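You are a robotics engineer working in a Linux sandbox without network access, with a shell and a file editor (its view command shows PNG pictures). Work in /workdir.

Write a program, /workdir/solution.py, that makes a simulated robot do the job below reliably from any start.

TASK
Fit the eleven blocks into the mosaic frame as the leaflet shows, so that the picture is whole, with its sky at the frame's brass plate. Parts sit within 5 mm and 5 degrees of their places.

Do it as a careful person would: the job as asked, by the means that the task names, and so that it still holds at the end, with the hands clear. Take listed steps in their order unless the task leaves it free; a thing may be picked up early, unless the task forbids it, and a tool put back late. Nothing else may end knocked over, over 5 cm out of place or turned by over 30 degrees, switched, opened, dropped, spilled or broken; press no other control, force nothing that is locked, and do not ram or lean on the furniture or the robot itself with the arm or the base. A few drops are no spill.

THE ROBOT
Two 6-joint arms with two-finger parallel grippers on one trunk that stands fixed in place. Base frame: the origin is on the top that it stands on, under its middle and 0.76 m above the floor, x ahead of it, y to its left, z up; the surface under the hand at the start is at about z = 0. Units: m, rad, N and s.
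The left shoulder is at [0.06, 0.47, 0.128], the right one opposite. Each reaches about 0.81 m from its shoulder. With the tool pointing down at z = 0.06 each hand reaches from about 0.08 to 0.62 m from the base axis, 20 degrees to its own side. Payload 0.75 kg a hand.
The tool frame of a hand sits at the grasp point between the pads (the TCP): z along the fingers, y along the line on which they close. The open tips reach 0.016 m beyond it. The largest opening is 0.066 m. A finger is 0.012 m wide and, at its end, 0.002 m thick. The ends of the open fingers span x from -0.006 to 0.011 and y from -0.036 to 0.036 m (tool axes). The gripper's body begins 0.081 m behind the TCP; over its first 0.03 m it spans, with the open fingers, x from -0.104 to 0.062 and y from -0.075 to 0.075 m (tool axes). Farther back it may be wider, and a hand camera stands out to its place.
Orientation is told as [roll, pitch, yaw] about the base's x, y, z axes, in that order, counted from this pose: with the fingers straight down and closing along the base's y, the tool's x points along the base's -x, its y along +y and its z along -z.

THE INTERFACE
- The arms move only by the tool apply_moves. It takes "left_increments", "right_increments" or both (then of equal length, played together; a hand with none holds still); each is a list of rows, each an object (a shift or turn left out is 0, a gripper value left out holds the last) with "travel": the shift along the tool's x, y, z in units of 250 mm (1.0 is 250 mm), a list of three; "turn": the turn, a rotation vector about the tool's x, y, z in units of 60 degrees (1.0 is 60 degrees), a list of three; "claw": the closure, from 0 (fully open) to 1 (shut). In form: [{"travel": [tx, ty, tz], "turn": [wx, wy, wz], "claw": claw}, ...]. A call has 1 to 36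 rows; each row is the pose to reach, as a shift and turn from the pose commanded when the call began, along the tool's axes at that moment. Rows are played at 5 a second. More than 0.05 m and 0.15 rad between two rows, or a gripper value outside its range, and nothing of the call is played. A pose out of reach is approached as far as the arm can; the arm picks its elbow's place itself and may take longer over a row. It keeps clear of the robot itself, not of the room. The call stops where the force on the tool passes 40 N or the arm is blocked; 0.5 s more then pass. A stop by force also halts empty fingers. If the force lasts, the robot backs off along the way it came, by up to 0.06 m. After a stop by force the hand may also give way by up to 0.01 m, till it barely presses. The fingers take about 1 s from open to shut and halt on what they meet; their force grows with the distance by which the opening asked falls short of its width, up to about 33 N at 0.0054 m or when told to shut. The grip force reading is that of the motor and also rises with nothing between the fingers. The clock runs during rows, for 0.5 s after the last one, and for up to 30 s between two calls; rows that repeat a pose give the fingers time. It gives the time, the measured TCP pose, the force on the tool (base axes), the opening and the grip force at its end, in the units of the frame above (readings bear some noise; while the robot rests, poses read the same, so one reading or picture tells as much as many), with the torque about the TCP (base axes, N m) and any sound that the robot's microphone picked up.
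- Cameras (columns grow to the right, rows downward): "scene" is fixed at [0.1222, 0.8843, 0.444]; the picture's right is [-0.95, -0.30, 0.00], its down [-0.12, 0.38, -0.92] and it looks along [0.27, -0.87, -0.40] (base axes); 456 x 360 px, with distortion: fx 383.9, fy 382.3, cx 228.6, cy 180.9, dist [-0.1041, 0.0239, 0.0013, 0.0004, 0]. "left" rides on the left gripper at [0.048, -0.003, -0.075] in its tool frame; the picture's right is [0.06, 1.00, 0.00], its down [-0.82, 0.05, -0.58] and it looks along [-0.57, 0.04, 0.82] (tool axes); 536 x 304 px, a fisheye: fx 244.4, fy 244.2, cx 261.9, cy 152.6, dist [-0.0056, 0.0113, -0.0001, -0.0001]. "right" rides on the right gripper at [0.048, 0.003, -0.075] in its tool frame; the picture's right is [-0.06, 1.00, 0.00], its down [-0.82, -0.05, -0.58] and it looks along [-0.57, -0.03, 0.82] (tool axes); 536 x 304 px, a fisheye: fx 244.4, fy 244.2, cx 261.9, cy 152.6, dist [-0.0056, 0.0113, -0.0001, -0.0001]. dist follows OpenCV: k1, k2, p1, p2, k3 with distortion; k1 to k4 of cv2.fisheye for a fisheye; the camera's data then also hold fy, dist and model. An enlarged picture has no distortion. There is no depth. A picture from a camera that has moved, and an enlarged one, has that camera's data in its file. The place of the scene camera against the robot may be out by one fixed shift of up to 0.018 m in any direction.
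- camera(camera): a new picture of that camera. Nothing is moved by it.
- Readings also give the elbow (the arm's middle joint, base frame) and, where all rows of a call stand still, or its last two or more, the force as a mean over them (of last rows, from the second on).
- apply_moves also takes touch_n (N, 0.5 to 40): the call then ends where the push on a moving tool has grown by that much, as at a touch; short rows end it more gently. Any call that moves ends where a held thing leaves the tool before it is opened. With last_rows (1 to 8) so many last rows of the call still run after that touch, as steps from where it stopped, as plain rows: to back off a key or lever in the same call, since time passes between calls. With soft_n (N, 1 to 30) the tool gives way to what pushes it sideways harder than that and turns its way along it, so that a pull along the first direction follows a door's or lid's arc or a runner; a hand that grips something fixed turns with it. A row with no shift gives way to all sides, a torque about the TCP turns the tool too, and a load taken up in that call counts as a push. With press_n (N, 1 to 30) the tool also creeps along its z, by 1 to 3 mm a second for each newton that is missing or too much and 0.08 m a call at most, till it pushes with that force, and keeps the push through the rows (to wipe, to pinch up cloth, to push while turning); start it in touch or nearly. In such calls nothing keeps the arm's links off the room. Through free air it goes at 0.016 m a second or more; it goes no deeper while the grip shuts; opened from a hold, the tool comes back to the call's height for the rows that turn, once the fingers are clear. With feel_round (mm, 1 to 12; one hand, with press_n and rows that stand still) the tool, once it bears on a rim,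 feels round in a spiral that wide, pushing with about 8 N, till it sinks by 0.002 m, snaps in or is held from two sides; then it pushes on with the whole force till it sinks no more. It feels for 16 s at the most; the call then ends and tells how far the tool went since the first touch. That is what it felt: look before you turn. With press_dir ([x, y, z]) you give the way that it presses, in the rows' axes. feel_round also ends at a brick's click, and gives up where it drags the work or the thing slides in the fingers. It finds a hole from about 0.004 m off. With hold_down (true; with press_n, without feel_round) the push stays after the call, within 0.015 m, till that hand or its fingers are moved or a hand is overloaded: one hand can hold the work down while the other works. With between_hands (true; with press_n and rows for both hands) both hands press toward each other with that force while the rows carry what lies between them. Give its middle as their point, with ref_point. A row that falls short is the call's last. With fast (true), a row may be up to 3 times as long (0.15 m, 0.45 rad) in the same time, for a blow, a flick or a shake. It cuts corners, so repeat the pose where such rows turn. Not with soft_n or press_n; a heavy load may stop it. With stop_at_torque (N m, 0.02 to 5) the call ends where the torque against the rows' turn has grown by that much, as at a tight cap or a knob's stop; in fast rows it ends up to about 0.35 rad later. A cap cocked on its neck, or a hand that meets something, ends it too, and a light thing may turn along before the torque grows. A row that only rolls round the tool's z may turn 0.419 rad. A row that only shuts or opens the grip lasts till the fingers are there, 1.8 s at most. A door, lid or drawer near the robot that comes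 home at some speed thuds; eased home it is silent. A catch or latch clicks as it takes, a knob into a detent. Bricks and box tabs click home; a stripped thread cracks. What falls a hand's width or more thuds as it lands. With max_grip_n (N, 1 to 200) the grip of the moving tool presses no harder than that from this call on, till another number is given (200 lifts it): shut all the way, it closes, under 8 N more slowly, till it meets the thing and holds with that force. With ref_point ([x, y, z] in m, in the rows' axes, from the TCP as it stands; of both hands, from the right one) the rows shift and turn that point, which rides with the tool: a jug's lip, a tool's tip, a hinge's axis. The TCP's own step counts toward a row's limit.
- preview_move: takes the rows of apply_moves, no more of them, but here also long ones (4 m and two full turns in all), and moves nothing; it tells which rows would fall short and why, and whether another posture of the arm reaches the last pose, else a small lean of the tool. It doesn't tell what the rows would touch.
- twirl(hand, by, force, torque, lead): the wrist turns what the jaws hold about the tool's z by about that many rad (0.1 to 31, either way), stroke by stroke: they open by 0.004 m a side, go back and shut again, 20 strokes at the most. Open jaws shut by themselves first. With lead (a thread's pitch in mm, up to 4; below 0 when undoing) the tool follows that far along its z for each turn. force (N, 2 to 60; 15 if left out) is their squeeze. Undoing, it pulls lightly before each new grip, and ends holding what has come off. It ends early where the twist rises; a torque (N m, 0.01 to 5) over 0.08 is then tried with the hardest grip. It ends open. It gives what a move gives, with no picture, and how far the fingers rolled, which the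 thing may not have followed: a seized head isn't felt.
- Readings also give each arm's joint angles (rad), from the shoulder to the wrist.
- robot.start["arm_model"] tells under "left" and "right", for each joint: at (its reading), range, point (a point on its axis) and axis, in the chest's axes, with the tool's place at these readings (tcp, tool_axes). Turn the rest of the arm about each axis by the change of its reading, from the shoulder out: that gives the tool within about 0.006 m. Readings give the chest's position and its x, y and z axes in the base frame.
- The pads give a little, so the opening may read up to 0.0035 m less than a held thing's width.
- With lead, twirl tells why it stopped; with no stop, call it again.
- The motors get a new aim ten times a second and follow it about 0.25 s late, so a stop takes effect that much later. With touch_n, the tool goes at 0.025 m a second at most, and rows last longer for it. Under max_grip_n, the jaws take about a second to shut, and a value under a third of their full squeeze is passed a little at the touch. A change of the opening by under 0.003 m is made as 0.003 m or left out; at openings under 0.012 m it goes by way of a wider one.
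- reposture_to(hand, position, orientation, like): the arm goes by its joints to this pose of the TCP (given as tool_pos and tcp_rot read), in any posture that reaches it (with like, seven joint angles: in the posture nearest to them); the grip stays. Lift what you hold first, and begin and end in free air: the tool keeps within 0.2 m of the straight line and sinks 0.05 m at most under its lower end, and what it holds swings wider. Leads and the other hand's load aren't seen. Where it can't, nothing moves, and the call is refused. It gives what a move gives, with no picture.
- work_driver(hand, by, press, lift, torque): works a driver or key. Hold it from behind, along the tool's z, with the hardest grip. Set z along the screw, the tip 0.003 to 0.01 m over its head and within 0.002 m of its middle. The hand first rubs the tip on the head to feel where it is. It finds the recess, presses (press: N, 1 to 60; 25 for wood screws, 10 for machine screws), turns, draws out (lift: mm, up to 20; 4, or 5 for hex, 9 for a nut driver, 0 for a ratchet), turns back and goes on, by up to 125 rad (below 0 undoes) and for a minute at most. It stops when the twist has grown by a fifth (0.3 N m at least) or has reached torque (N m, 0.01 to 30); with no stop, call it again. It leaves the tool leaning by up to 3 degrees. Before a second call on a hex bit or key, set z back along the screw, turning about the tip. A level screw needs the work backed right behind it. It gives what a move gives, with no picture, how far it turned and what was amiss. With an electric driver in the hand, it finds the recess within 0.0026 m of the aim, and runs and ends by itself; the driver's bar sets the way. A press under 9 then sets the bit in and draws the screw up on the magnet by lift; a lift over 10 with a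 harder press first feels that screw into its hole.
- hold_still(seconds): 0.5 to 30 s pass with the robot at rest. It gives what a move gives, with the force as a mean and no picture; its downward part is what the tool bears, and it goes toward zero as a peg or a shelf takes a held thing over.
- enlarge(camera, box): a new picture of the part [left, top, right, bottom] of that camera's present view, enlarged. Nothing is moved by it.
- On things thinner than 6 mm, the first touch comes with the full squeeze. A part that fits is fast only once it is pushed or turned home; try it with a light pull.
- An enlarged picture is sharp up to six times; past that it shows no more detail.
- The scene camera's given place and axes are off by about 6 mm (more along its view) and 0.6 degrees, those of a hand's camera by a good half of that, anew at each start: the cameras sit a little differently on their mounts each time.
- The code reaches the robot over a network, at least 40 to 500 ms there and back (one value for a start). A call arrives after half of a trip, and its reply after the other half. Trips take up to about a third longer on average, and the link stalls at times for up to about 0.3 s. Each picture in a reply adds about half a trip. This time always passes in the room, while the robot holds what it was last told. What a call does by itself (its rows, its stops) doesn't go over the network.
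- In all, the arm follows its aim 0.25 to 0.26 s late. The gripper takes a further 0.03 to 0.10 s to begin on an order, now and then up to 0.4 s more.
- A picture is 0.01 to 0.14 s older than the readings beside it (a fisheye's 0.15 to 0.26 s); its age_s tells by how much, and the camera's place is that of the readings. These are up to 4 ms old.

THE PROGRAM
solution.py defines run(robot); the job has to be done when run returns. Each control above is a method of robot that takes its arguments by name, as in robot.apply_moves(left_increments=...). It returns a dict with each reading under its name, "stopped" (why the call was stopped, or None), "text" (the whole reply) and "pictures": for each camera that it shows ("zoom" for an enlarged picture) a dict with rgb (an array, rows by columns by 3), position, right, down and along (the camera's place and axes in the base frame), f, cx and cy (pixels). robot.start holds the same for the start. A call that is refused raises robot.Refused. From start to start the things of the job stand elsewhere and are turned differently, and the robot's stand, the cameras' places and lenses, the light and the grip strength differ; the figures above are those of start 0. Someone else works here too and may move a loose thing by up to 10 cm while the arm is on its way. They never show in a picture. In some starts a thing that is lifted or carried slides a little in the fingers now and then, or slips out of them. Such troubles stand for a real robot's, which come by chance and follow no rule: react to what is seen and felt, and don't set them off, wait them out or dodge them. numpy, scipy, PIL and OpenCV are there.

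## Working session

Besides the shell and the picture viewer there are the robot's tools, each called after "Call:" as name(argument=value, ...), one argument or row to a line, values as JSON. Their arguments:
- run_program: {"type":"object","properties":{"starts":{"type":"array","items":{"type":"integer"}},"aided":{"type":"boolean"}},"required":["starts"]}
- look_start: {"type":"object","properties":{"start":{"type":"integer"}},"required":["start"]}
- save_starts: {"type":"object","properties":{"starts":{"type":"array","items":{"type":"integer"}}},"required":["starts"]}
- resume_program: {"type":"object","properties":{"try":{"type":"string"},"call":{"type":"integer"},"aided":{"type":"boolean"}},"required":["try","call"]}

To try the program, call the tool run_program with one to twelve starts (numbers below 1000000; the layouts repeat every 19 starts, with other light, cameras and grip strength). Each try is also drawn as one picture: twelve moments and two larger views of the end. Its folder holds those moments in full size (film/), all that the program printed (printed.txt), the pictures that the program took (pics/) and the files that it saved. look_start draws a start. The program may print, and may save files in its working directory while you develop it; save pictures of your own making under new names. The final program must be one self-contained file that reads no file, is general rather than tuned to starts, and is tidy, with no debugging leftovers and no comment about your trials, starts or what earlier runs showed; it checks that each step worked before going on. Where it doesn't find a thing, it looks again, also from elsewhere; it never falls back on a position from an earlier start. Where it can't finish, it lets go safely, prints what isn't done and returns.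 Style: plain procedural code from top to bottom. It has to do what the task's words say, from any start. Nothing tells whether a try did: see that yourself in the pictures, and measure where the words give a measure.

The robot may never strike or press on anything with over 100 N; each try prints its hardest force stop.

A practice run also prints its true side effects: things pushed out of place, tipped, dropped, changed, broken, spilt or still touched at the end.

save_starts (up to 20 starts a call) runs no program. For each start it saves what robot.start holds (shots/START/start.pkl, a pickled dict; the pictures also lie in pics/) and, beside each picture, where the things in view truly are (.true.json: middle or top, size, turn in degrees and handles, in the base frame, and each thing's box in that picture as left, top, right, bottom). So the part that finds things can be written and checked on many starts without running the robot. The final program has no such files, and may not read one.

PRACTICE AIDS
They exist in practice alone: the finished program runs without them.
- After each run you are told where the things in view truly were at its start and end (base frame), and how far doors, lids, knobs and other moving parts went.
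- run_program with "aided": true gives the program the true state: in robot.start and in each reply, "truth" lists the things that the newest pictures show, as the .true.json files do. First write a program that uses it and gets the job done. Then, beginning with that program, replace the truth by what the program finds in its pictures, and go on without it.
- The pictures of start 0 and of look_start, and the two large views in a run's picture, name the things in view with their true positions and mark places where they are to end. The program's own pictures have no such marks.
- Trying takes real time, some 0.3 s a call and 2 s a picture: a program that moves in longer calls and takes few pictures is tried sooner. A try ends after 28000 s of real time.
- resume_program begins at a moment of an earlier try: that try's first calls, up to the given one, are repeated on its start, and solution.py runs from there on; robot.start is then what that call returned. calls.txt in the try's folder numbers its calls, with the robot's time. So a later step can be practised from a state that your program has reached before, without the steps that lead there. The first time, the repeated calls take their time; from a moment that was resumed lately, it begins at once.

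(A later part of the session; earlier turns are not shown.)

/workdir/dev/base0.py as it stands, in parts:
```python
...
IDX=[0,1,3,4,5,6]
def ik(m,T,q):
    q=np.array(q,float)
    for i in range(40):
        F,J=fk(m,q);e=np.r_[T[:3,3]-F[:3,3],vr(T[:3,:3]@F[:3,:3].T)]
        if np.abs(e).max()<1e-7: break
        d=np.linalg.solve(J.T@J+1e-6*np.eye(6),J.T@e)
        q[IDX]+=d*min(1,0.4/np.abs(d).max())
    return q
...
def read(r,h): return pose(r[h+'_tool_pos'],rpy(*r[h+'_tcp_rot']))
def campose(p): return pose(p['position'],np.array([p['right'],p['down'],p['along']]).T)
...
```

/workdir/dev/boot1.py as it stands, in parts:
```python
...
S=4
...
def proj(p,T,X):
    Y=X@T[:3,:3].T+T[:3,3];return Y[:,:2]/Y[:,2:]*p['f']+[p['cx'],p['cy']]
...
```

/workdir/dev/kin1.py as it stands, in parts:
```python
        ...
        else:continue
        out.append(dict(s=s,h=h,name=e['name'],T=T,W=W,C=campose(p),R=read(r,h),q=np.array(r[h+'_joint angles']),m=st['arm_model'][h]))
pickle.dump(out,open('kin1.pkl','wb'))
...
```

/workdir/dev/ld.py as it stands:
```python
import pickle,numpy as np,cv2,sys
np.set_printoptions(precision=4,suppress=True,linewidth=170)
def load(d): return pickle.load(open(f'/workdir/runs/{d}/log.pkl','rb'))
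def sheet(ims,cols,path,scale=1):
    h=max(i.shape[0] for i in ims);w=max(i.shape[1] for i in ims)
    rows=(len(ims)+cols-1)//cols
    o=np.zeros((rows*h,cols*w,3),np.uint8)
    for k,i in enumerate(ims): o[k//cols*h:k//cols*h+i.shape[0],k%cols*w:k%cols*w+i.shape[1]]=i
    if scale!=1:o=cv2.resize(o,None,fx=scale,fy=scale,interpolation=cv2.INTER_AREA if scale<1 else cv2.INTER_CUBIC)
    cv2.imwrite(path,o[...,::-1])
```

View /workdir/v/a.png

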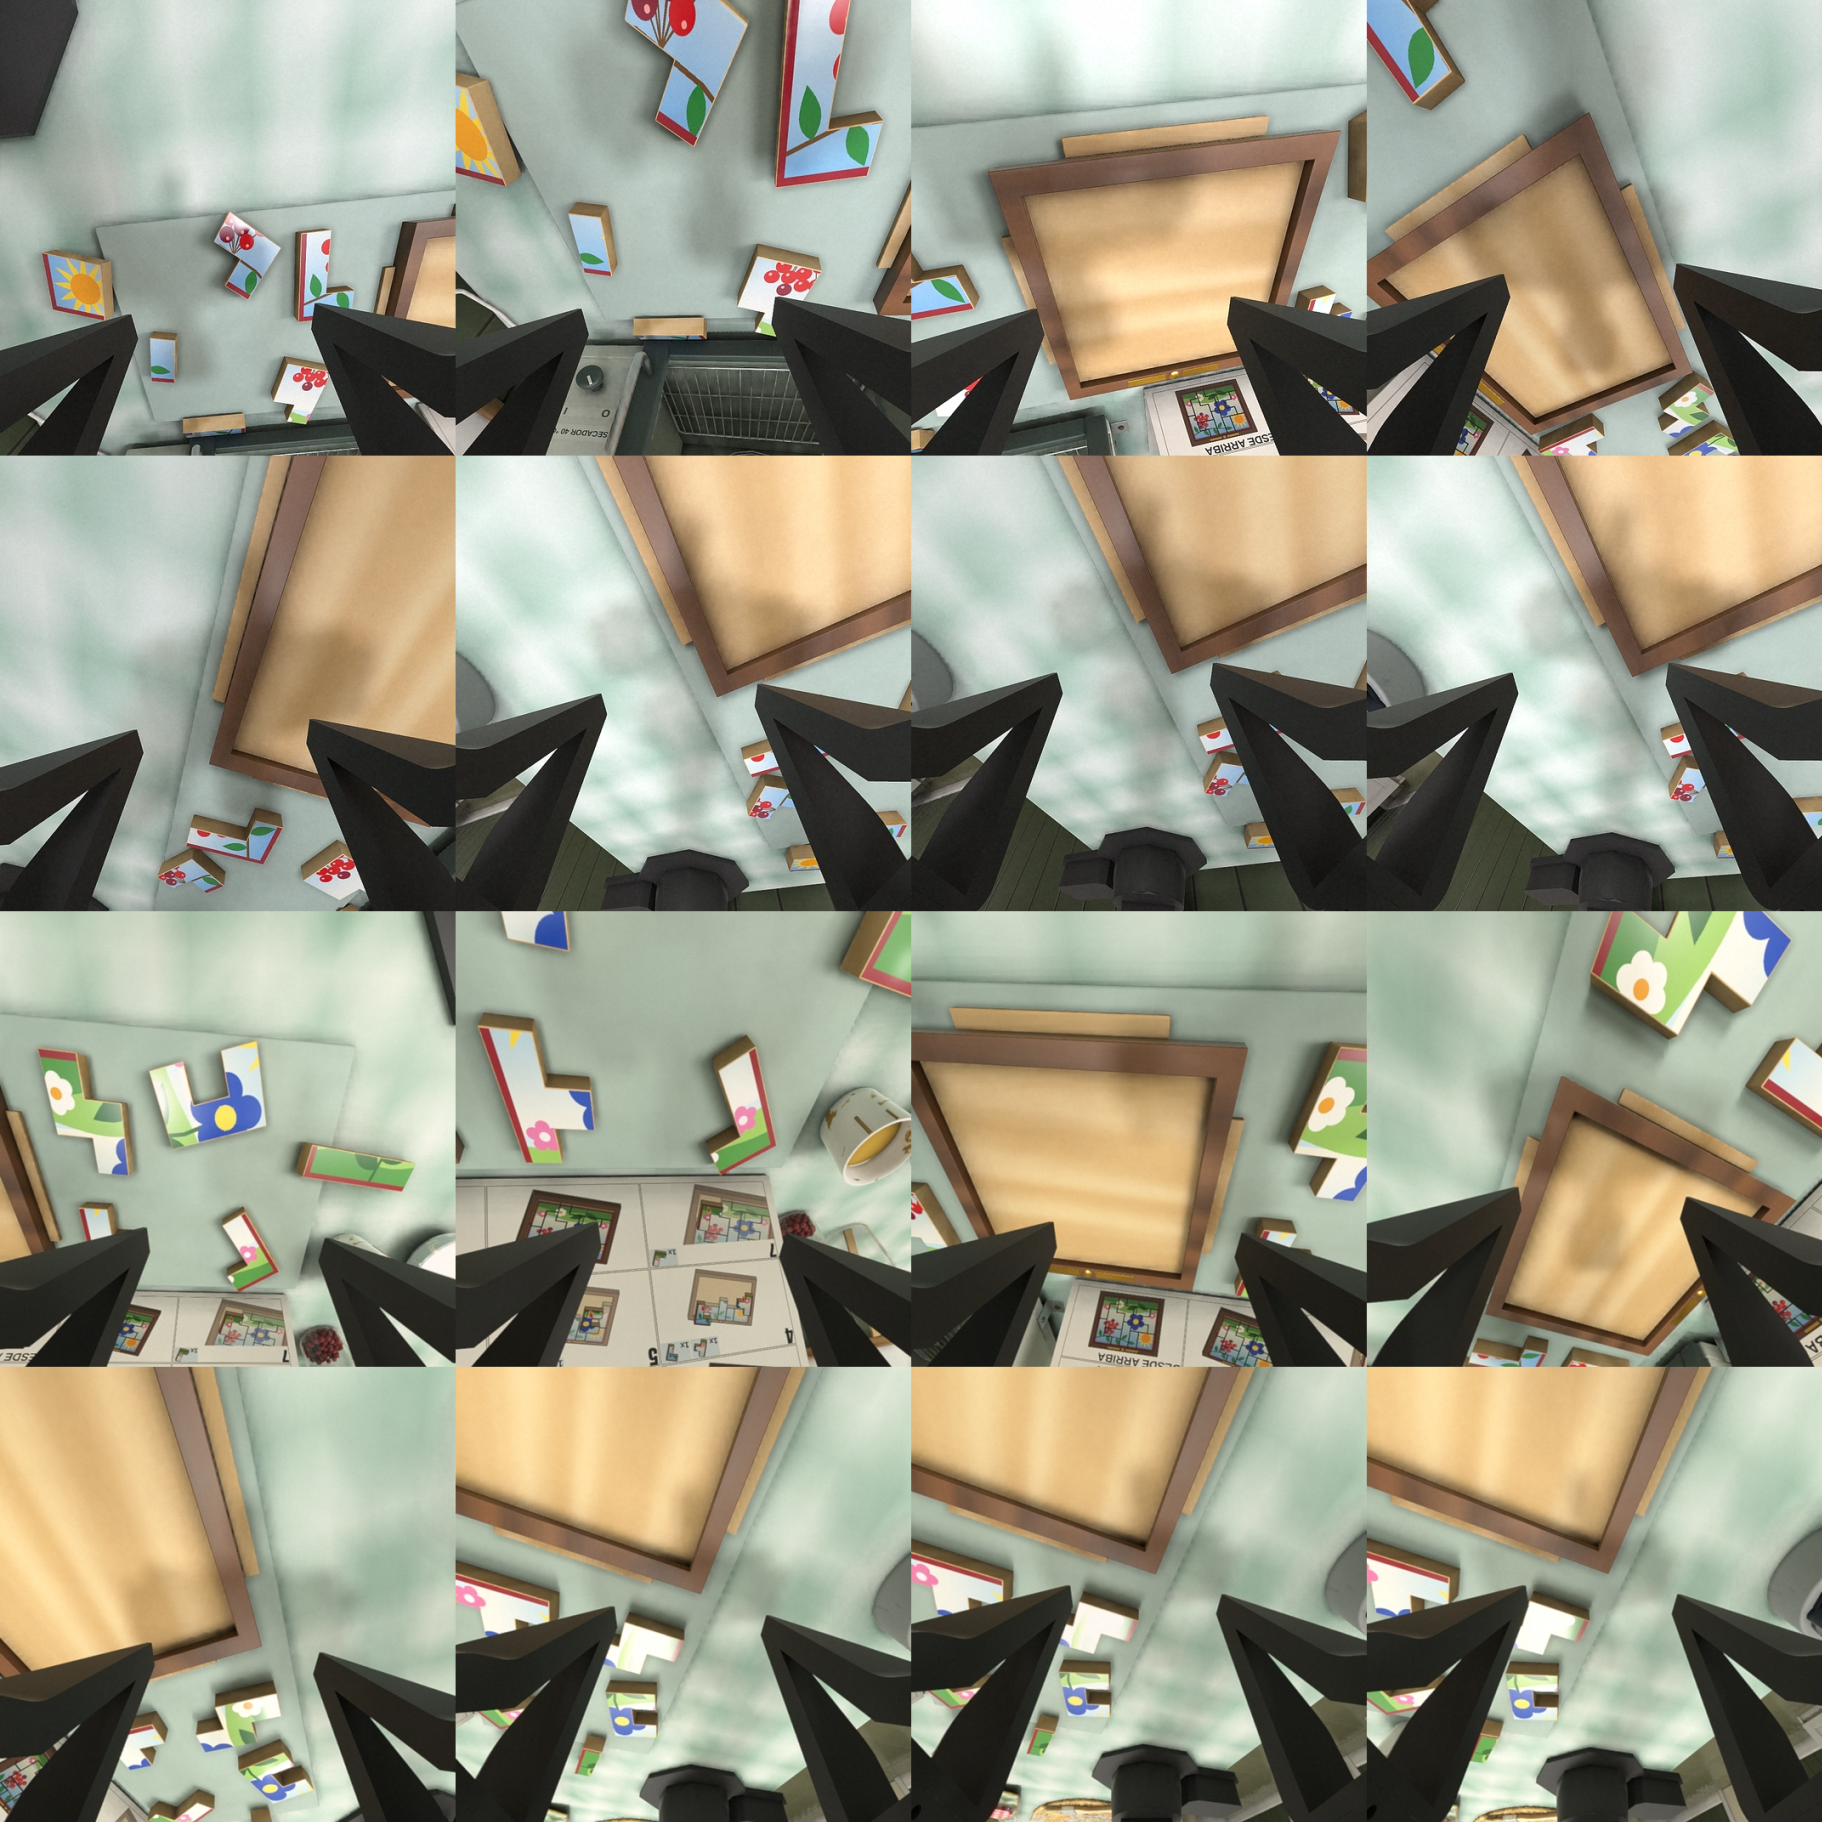

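```bash
cd /workdir/dev; cat ../runs/008_start1/printed.txt | head; python3 -c "
from boot1 import *
L=load('008_start1')
for e in L[12:20]:
  if e['tag']=='mv':print(e['r']['right_joint angles'],e['r']['stopped'],e['r']['text'][:200].replace('\n',' '))
L=load('009_start0');ims=[]
for e in L:
  if e.get('name')=='hand':
    p=e['r']['pictures']['zoom'];v=p['rgb'].copy();v=np.uint8(255*(v/255.)**.6);T=np.linalg.inv(campose(p))@e['tool']
    for z in (-.081,-.111):
      cv2.polylines(v,[np.int32(proj(p,T,np.array([[-.104,-.075,z],[.062,-.075,z],[.062,.075,z],[-.104,.075,z]])))],True,(255,0,0),1)
    cv2.polylines(v,[np.int32(proj(p,T,np.array([[0.03,0,0],[0,0,0],[0,0,-.2]])))],False,(0,255,0),1)
    ims.append(v)
print(ims[0].shape);sheet(ims,3,'../v/a.png',1.2)
"
```

```text
[1.124, 0.414, 0.0, 1.335, 0.002, 1.424, 2.321] None t: 18.7 left_tool_pos: [0.2796, 0.2805, 0.2141] left_tcp_rot: [0.012, 0.014, -0.003] left_wrist_force: [2.2, -2.2, 1.2] left_mean force: [2.24, -2.86, 0.6] left_torque: [0.07, 0.06, 0.02] left_width: 
[1.127, 0.347, 0.0, 1.429, 0.003, 1.398, 3.049] None t: 21.0 left_tool_pos: [0.2795, 0.2806, 0.2142] left_tcp_rot: [0.01, 0.014, -0.003] left_wrist_force: [1.6, -3.1, 0.9] left_torque: [0.08, 0.02, -0.04] left_width: 0.0661 left_grip_force: 0.2 left_joi
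[1.127, 0.344, 0.0, 1.435, 0.002, 1.395, 3.056] None t: 21.9 left_tool_pos: [0.2795, 0.2806, 0.2142] left_tcp_rot: [0.01, 0.012, -0.004] left_wrist_force: [2.1, -2.0, 0.4] left_torque: [0.09, -0.03, 0.04] left_width: 0.0661 left_grip_force: 0.1 left_joi
[1.119, 0.344, 0.0, 1.435, 0.01, 1.4, 3.06] None t: 23.1 left_tool_pos: [0.2795, 0.2806, 0.2142] left_tcp_rot: [0.01, 0.012, -0.004] left_wrist_force: [2.2, -2.2, 0.7] left_torque: [0.06, 0.05, 0.04] left_width: 0.0661 left_grip_force: 0.1 left_join
[1.093, 0.332, 0.0, 1.456, 0.059, 1.372, 3.061] None t: 24.3 left_tool_pos: [0.2795, 0.2806, 0.2142] left_tcp_rot: [0.01, 0.012, -0.004] left_wrist_force: [2.4, -1.7, 1.6] left_torque: [0.04, 0.04, 0.05] left_width: 0.0661 left_grip_force: 0.0 left_join
(360, 456, 3)
```

View /workdir/v/a.png

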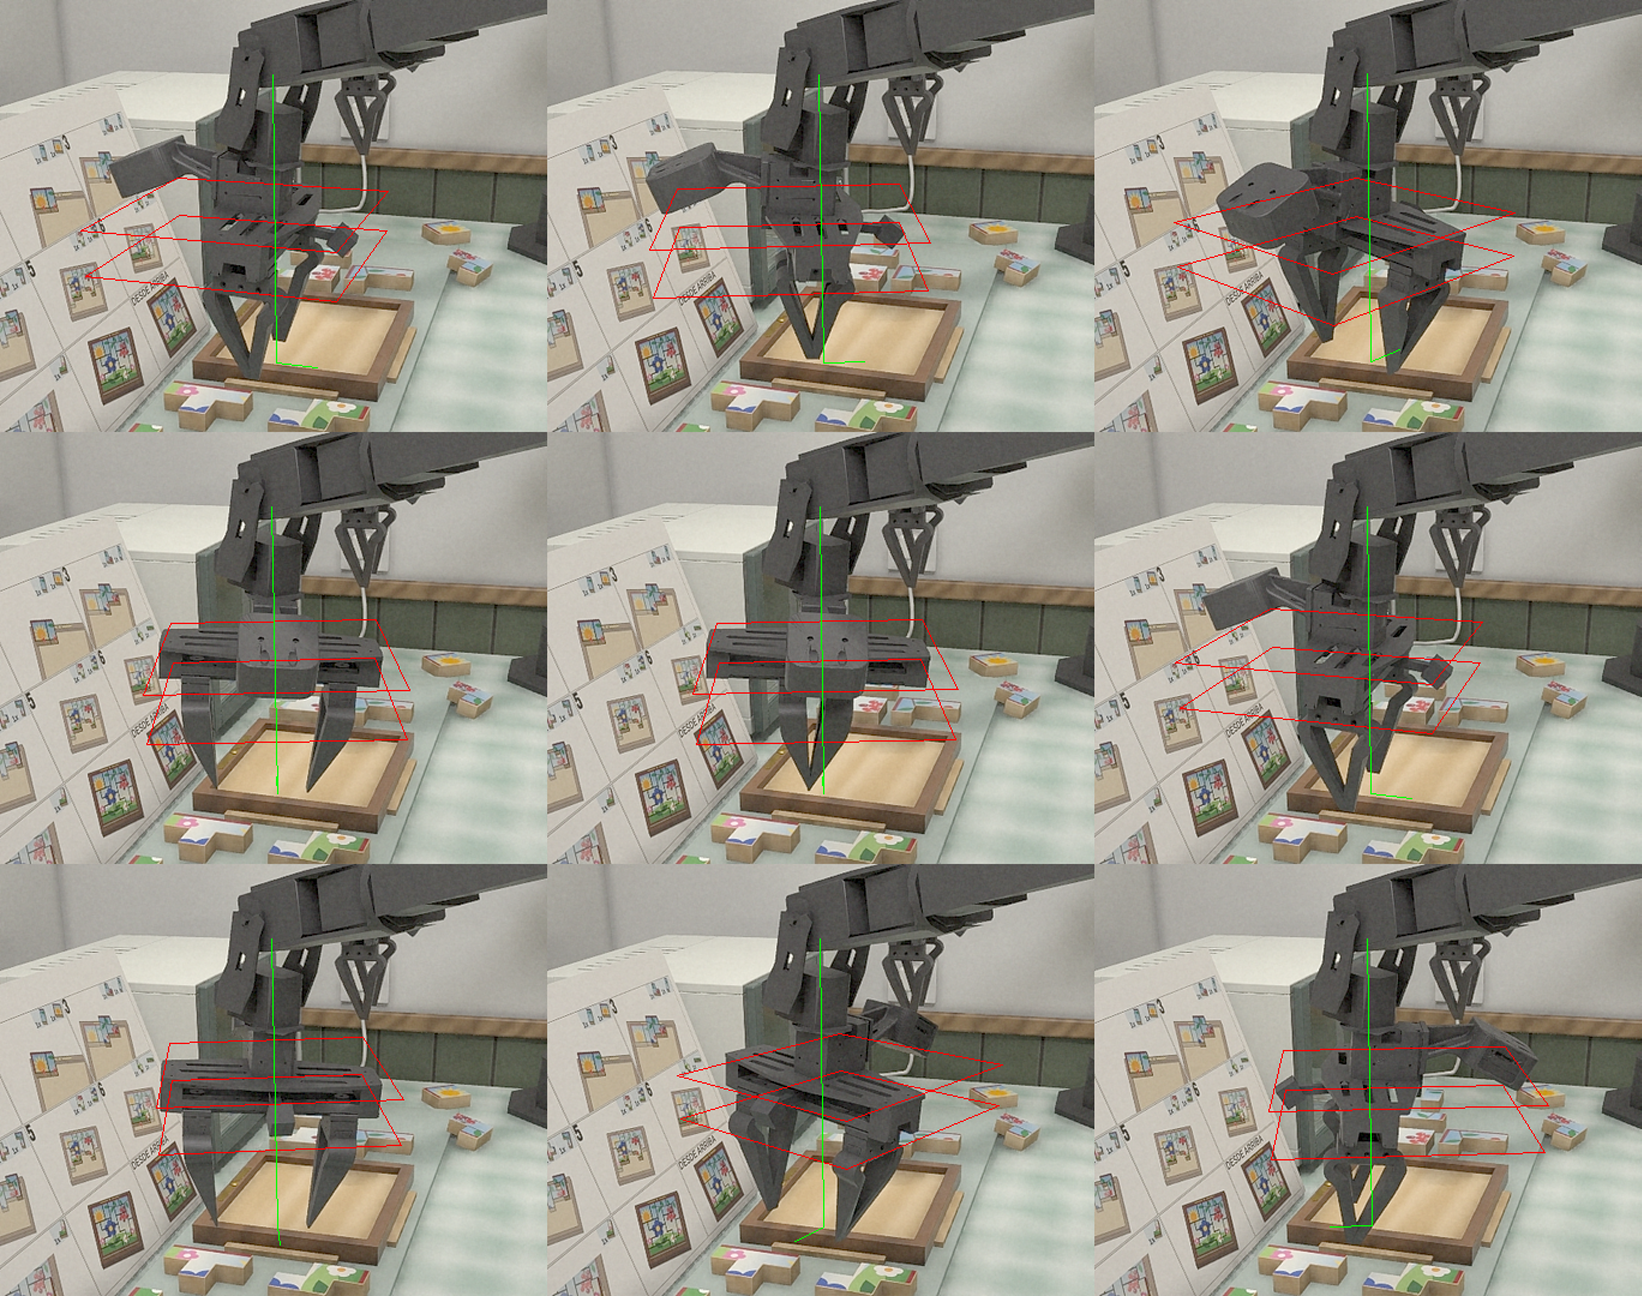

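```bash
cd /workdir/dev
cat > an4.py <<'E'
from boot1 import *
import glob,os
rows=[]
for d in sorted(glob.glob('../runs/00[5-9]_*')):
    L=load(os.path.basename(d));S=L[0]['r'];prev={}
    for e in L:
        if e['tag'] in('zoom','start','hold') or 'hand' not in e:continue
        h=e['hand'];m=S['arm_model'][h];r=e['r'];q0=r[h+'_joint angles']
        qc=ik(m,e['cmd'][h],q0);qr=ik(m,read(r,h),q0)
        if h in prev and np.abs(qc-qr).max()<.1 and abs(q0[6])<3:
            T=read(r,h);rad=np.hypot(T[0,3]-.06,abs(T[1,3])-.47)
            rows.append(np.r_[(qr-qc)[IDX]*1000,(qc-prev[h][0])[IDX]*1000,(qr-prev[h][1])[IDX]*1000,rad,len(os.path.basename(d))*0+int(d.split('_')[0][-3:])*100+int(d.split('start')[1])+(.5 if h=='right' else 0)])
        prev[h]=(qc,qr)
R=np.array(rows);print(len(R));ims=[]
for j in range(6):
    im=np.full((400,600,3),255,np.uint8)
    for y in range(-30,50,10):cv2.line(im,(0,250-y*5),(600,250-y*5),(220,220,220) if y else (0,0,0),1)
    for r in R:
        mv=r[12+j]
        if abs(mv)<4:continue
        big=abs(mv)>40
        cv2.circle(im,(int((r[18]-.15)*1300+np.random.rand()*10),int(250-r[j]*5)),3 if big else 1,(255,0,0) if mv>0 else (0,0,255),-1)
    cv2.putText(im,f'j{IDX[j]} red=+ ',(10,20),0,.6,(0,0,0));ims.append(im)
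sheet(ims,3,'../v/a.png')
for s,i in ((1,5),(1,7),(8,13),(8,15)):
    e=[e for e in load(f'008_start{s}') if e['tag']=='zoom'][i];p=e['r']['pictures']['zoom'];C=campose(p)
    for uv in {(1,5):[(46,280),(25,245),(30,320)],(1,7):[(66,270),(40,225),(50,315)],(8,13):[(492,270),(515,225),(505,310)],(8,15):[(474,255),(505,205),(490,300)]}[s,i]:
        d=C[:3,:3]@[(uv[0]-p['cx'])/p['f'],(uv[1]-p['cy'])/p['f'],1];print(s,i,(C[:3,3]-d*C[2,3]/d[2]).round(3))
E
python3 an4.py
```

```text
1017
1 5 [ 0.071 -0.031  0.   ]
1 5 [ 0.08  -0.005  0.   ]
1 5 [ 0.025 -0.053  0.   ]
1 7 [ 0.064 -0.036  0.   ]
1 7 [ 0.079 -0.     0.   ]
1 7 [ 0.006 -0.063  0.   ]
8 13 [0.035 0.021 0.   ]
8 13 [ 0.046 -0.011  0.   ]
8 13 [-0.005  0.046  0.   ]
8 15 [0.03  0.021 0.   ]
8 15 [ 0.039 -0.018  0.   ]
8 15 [-0.022  0.051  0.   ]
```

View /workdir/v/a.png

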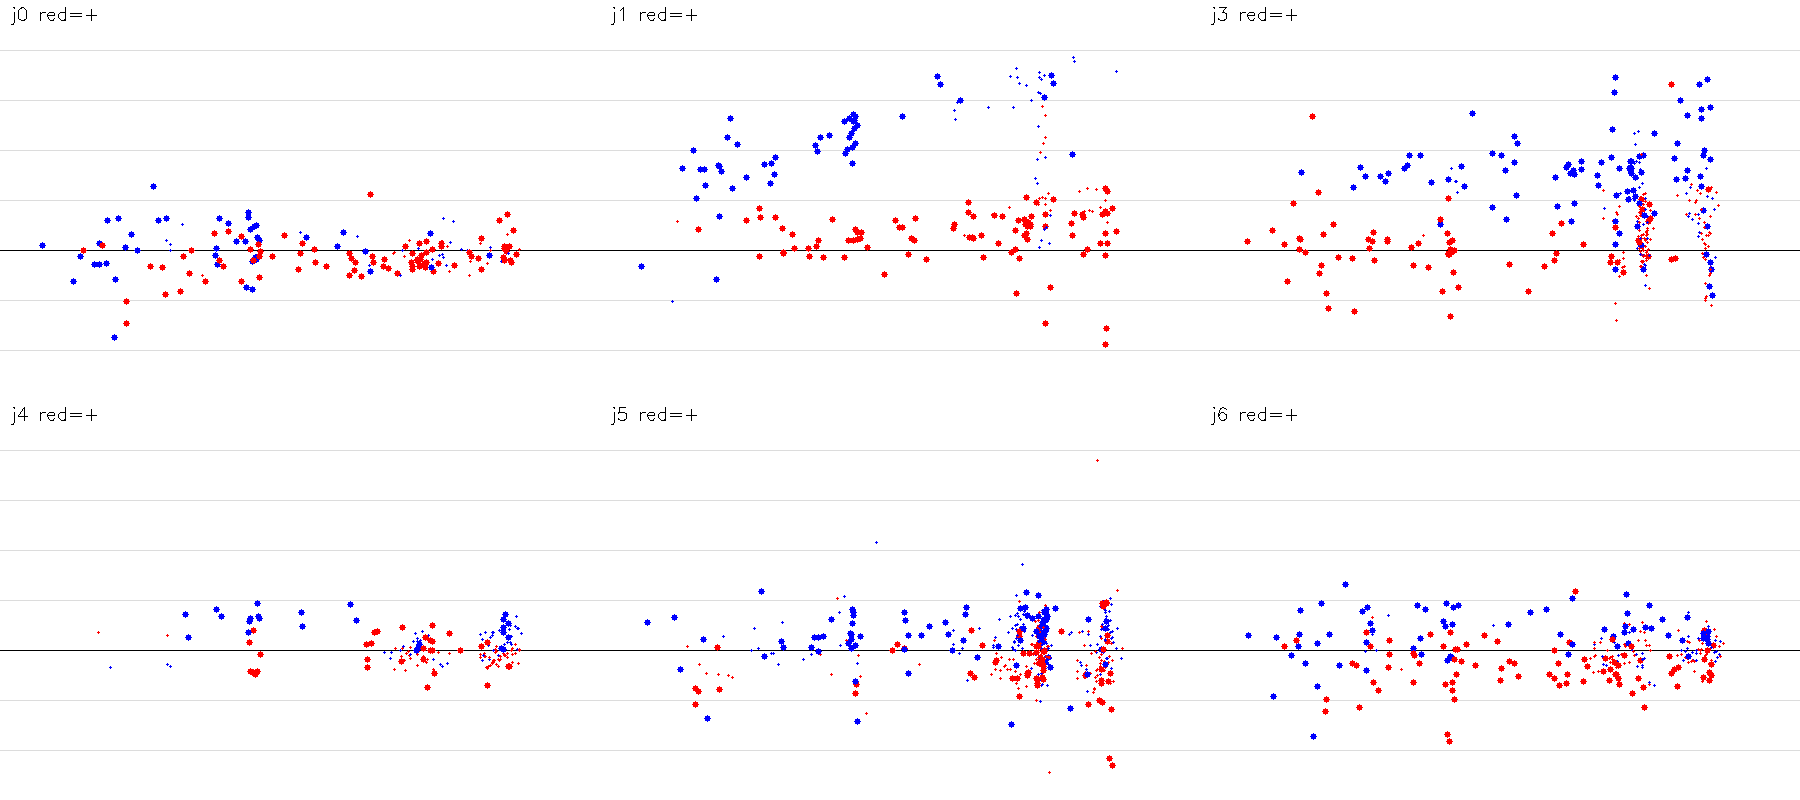

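```bash
cd /workdir/dev; python3 -c "
import pickle,numpy as np
P,_=pickle.load(open('ba.pkl','rb'))
for k,v in P.items():print(k,np.round(v,2).tolist(),end='; ')
"; mkdir -p ../src; cat > ../src/a_geometry.py <<'E'
"""Fit the eleven blocks of the mosaic into its frame.

Poses are 4 x 4 matrices in metres. The room's axes lie on the table under the
frame's middle, x away from the robot and z up. The mosaic's axes have the same
origin, x to the picture's right (east) and y toward its sky (north). A block's
axes are the mosaic's, moved to the middle of the block's top face.
"""
from types import SimpleNamespace

import cv2
import numpy as np
from scipy.spatial.transform import Rotation

# ---------------------------------------------------------------- the mosaic

TILING = np.array([list(row) for row in (
    "SShmckk",
    "SShmcck",
    "TNNmPPk",
    "TTNZPPB",
    "TNNZZPB",
    "LLLLZBB")])
# In the order of the leaflet's steps.
NAMES = {"S": "square", "h": "short", "m": "middling", "c": "corner", "T": "tee", "k": "hook",
         "N": "notched", "P": "thick", "Z": "zigzag", "L": "long", "B": "boot"}
MM = 0.001
CELL = 28 * MM
INSET = 0.5 * MM
THICK = 20 * MM
BOARD_Z = 9 * MM
FLOOR_Z = 20 * MM
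RIM_Z = 29 * MM
SEAT_Z = FLOOR_Z + THICK


def rot(vector):
    return cv2.Rodrigues(np.asarray(vector, float))[0]


def rotvec(matrix):
    return Rotation.from_matrix(matrix[:3, :3]).as_rotvec()


def pose(place=(0, 0, 0), turn=(0, 0, 0)):
    """A pose from a place and a rotation vector or matrix."""
    result = np.eye(4)
    result[:3, :3] = turn if np.ndim(turn) == 2 else rot(turn)
    result[:3, 3] = place
    return result


def inv(frame):
    return pose(-frame[:3, :3].T @ frame[:3, 3], frame[:3, :3].T)


def carry(frame, points):
    return np.asarray(points) @ frame[:3, :3].T + frame[:3, 3]


def shifted(frame, shift):
    return pose(shift) @ frame


def nudged(frame, step):
    """The pose after a shift and a turn about its own origin, both along the outer axes."""
    return pose(frame[:3, 3] + step[:3], rot(step[3:]) @ frame[:3, :3])


def gap(start, end):
    """The step that nudges one pose onto another."""
    return np.r_[end[:3, 3] - start[:3, 3], rotvec(end[:3, :3] @ start[:3, :3].T)]


def yaw_of(frame):
    return np.arctan2(frame[1, 0] - frame[0, 1], frame[0, 0] + frame[1, 1])


def tilt_of(frame):
    return np.arccos(np.clip(frame[2, 2], -1, 1))


def at_height(points, z):
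    return np.c_[points, np.full(len(points), z)]


def home(key):
    """The block's place in the mosaic's axes."""
    rows, columns = np.nonzero(TILING == key)
    return pose([((columns.min() + columns.max()) / 2 - 3) * CELL,
                 (2.5 - (rows.min() + rows.max()) / 2) * CELL, SEAT_Z])


def cells(key):
    """The middles of the block's cells in its own axes."""
    rows, columns = np.nonzero(TILING == key)
    return np.c_[columns - 3, 2.5 - rows] * CELL - home(key)[:2, 3]


def outline(key, inset=INSET):
    """The block's corners, anticlockwise, in its own axes."""
    filled, following = np.pad(TILING == key, 1), {}
    for r, c in zip(*np.nonzero(filled)):
        for beside, start, end in (((r - 1, c), (c, r - 1), (c - 1, r - 1)), ((r + 1, c), (c - 1, r), (c, r)),
                                   ((r, c - 1), (c - 1, r - 1), (c - 1, r)), ((r, c + 1), (c, r), (c, r - 1))):
            if not filled[beside]:
                following[start] = end
    path = [min(following)]
    while following[path[-1]] != path[0]:
        path.append(following[path[-1]])
    path = (np.array(path) - [3.5, 3]) * [1, -1]
    before, after = path - np.roll(path, 1, 0), np.roll(path, -1, 0) - path
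    inward = (before + after)[:, ::-1] * [-1, 1]
    return (path * CELL + inset * inward - home(key)[:2, 3])[(before * after).sum(1) == 0]


def walk(polygon, step):
    """Evenly spaced points round a polygon, and its direction at each."""
    sides = np.roll(polygon, -1, 0) - polygon
    lengths = np.linalg.norm(sides, axis=1)
    ends = np.r_[0, np.cumsum(lengths)]
    along = np.arange(step / 2, ends[-1], step)
    side = np.searchsorted(ends, along) - 1
    ways = sides[side] / lengths[side, None]
    return polygon[side] + ways * (along - ends[side])[:, None], ways


def rectangle(x0, x1, y0, y1):
    return np.array([[x0, y0], [x1, y0], [x1, y1], [x0, y1]], float)


E
```

```text
horizon [117.6]; hill1 [120.96, 5.87, 97.91, 151.13]; hill2 [144.43, 4.21, 27.74, 108.57]; sun [29.38, 38.57, 14.74, 31.72, 3.09, 0.81, 1.0]; blue [70.56, 89.03, 18.26, 11.76, 8.94]; pink1 [19.62, 117.73]; pink2 [174.45, 127.71]; pink [7.36, 4.73, 3.64]; white [133.19, 141.11, 8.52, 5.58, 4.14]; stem [70.54, 92.0, 74.53, 126.18, 68.59, 168.0, 3.01]; branch [84.3, 17.45, 121.41, 26.86, 160.55, 28.54, 196.0, 16.94, 2.41]; leaf [0.84, 1.0]; l1 [86.02, 17.69, 60.91, 15.43, 5.52]; l2 [107.71, 23.61, 89.69, 41.5, 5.55]; l3 [123.63, 26.87, 114.58, 2.74, 5.58]; l4 [156.84, 28.45, 143.97, 6.48, 5.6]; l5 [176.41, 23.65, 182.94, 48.14, 5.61]; d1 [71.37, 151.04, 37.51, 131.56, 8.62]; d2 [72.7, 142.71, 108.11, 126.34, 8.57]; berry [6.5, 2.13, 2.17, 1.47]; b0 [151.81, 50.21]; b1 [160.43, 39.39]; b2 [142.22, 43.35]; b3 [164.59, 52.47]; b4 [170.02, 69.84]; b5 [145.03, 68.22]; b6 [136.58, 59.26]; b7 [154.8, 62.22]; b8 [131.1, 71.28]; b9 [158.67, 73.42]; b10 [146.29, 81.18]; border [5.75, 5.78, 190.43, 162.36]; body [1.07, 0.54, 20.0]; 
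```

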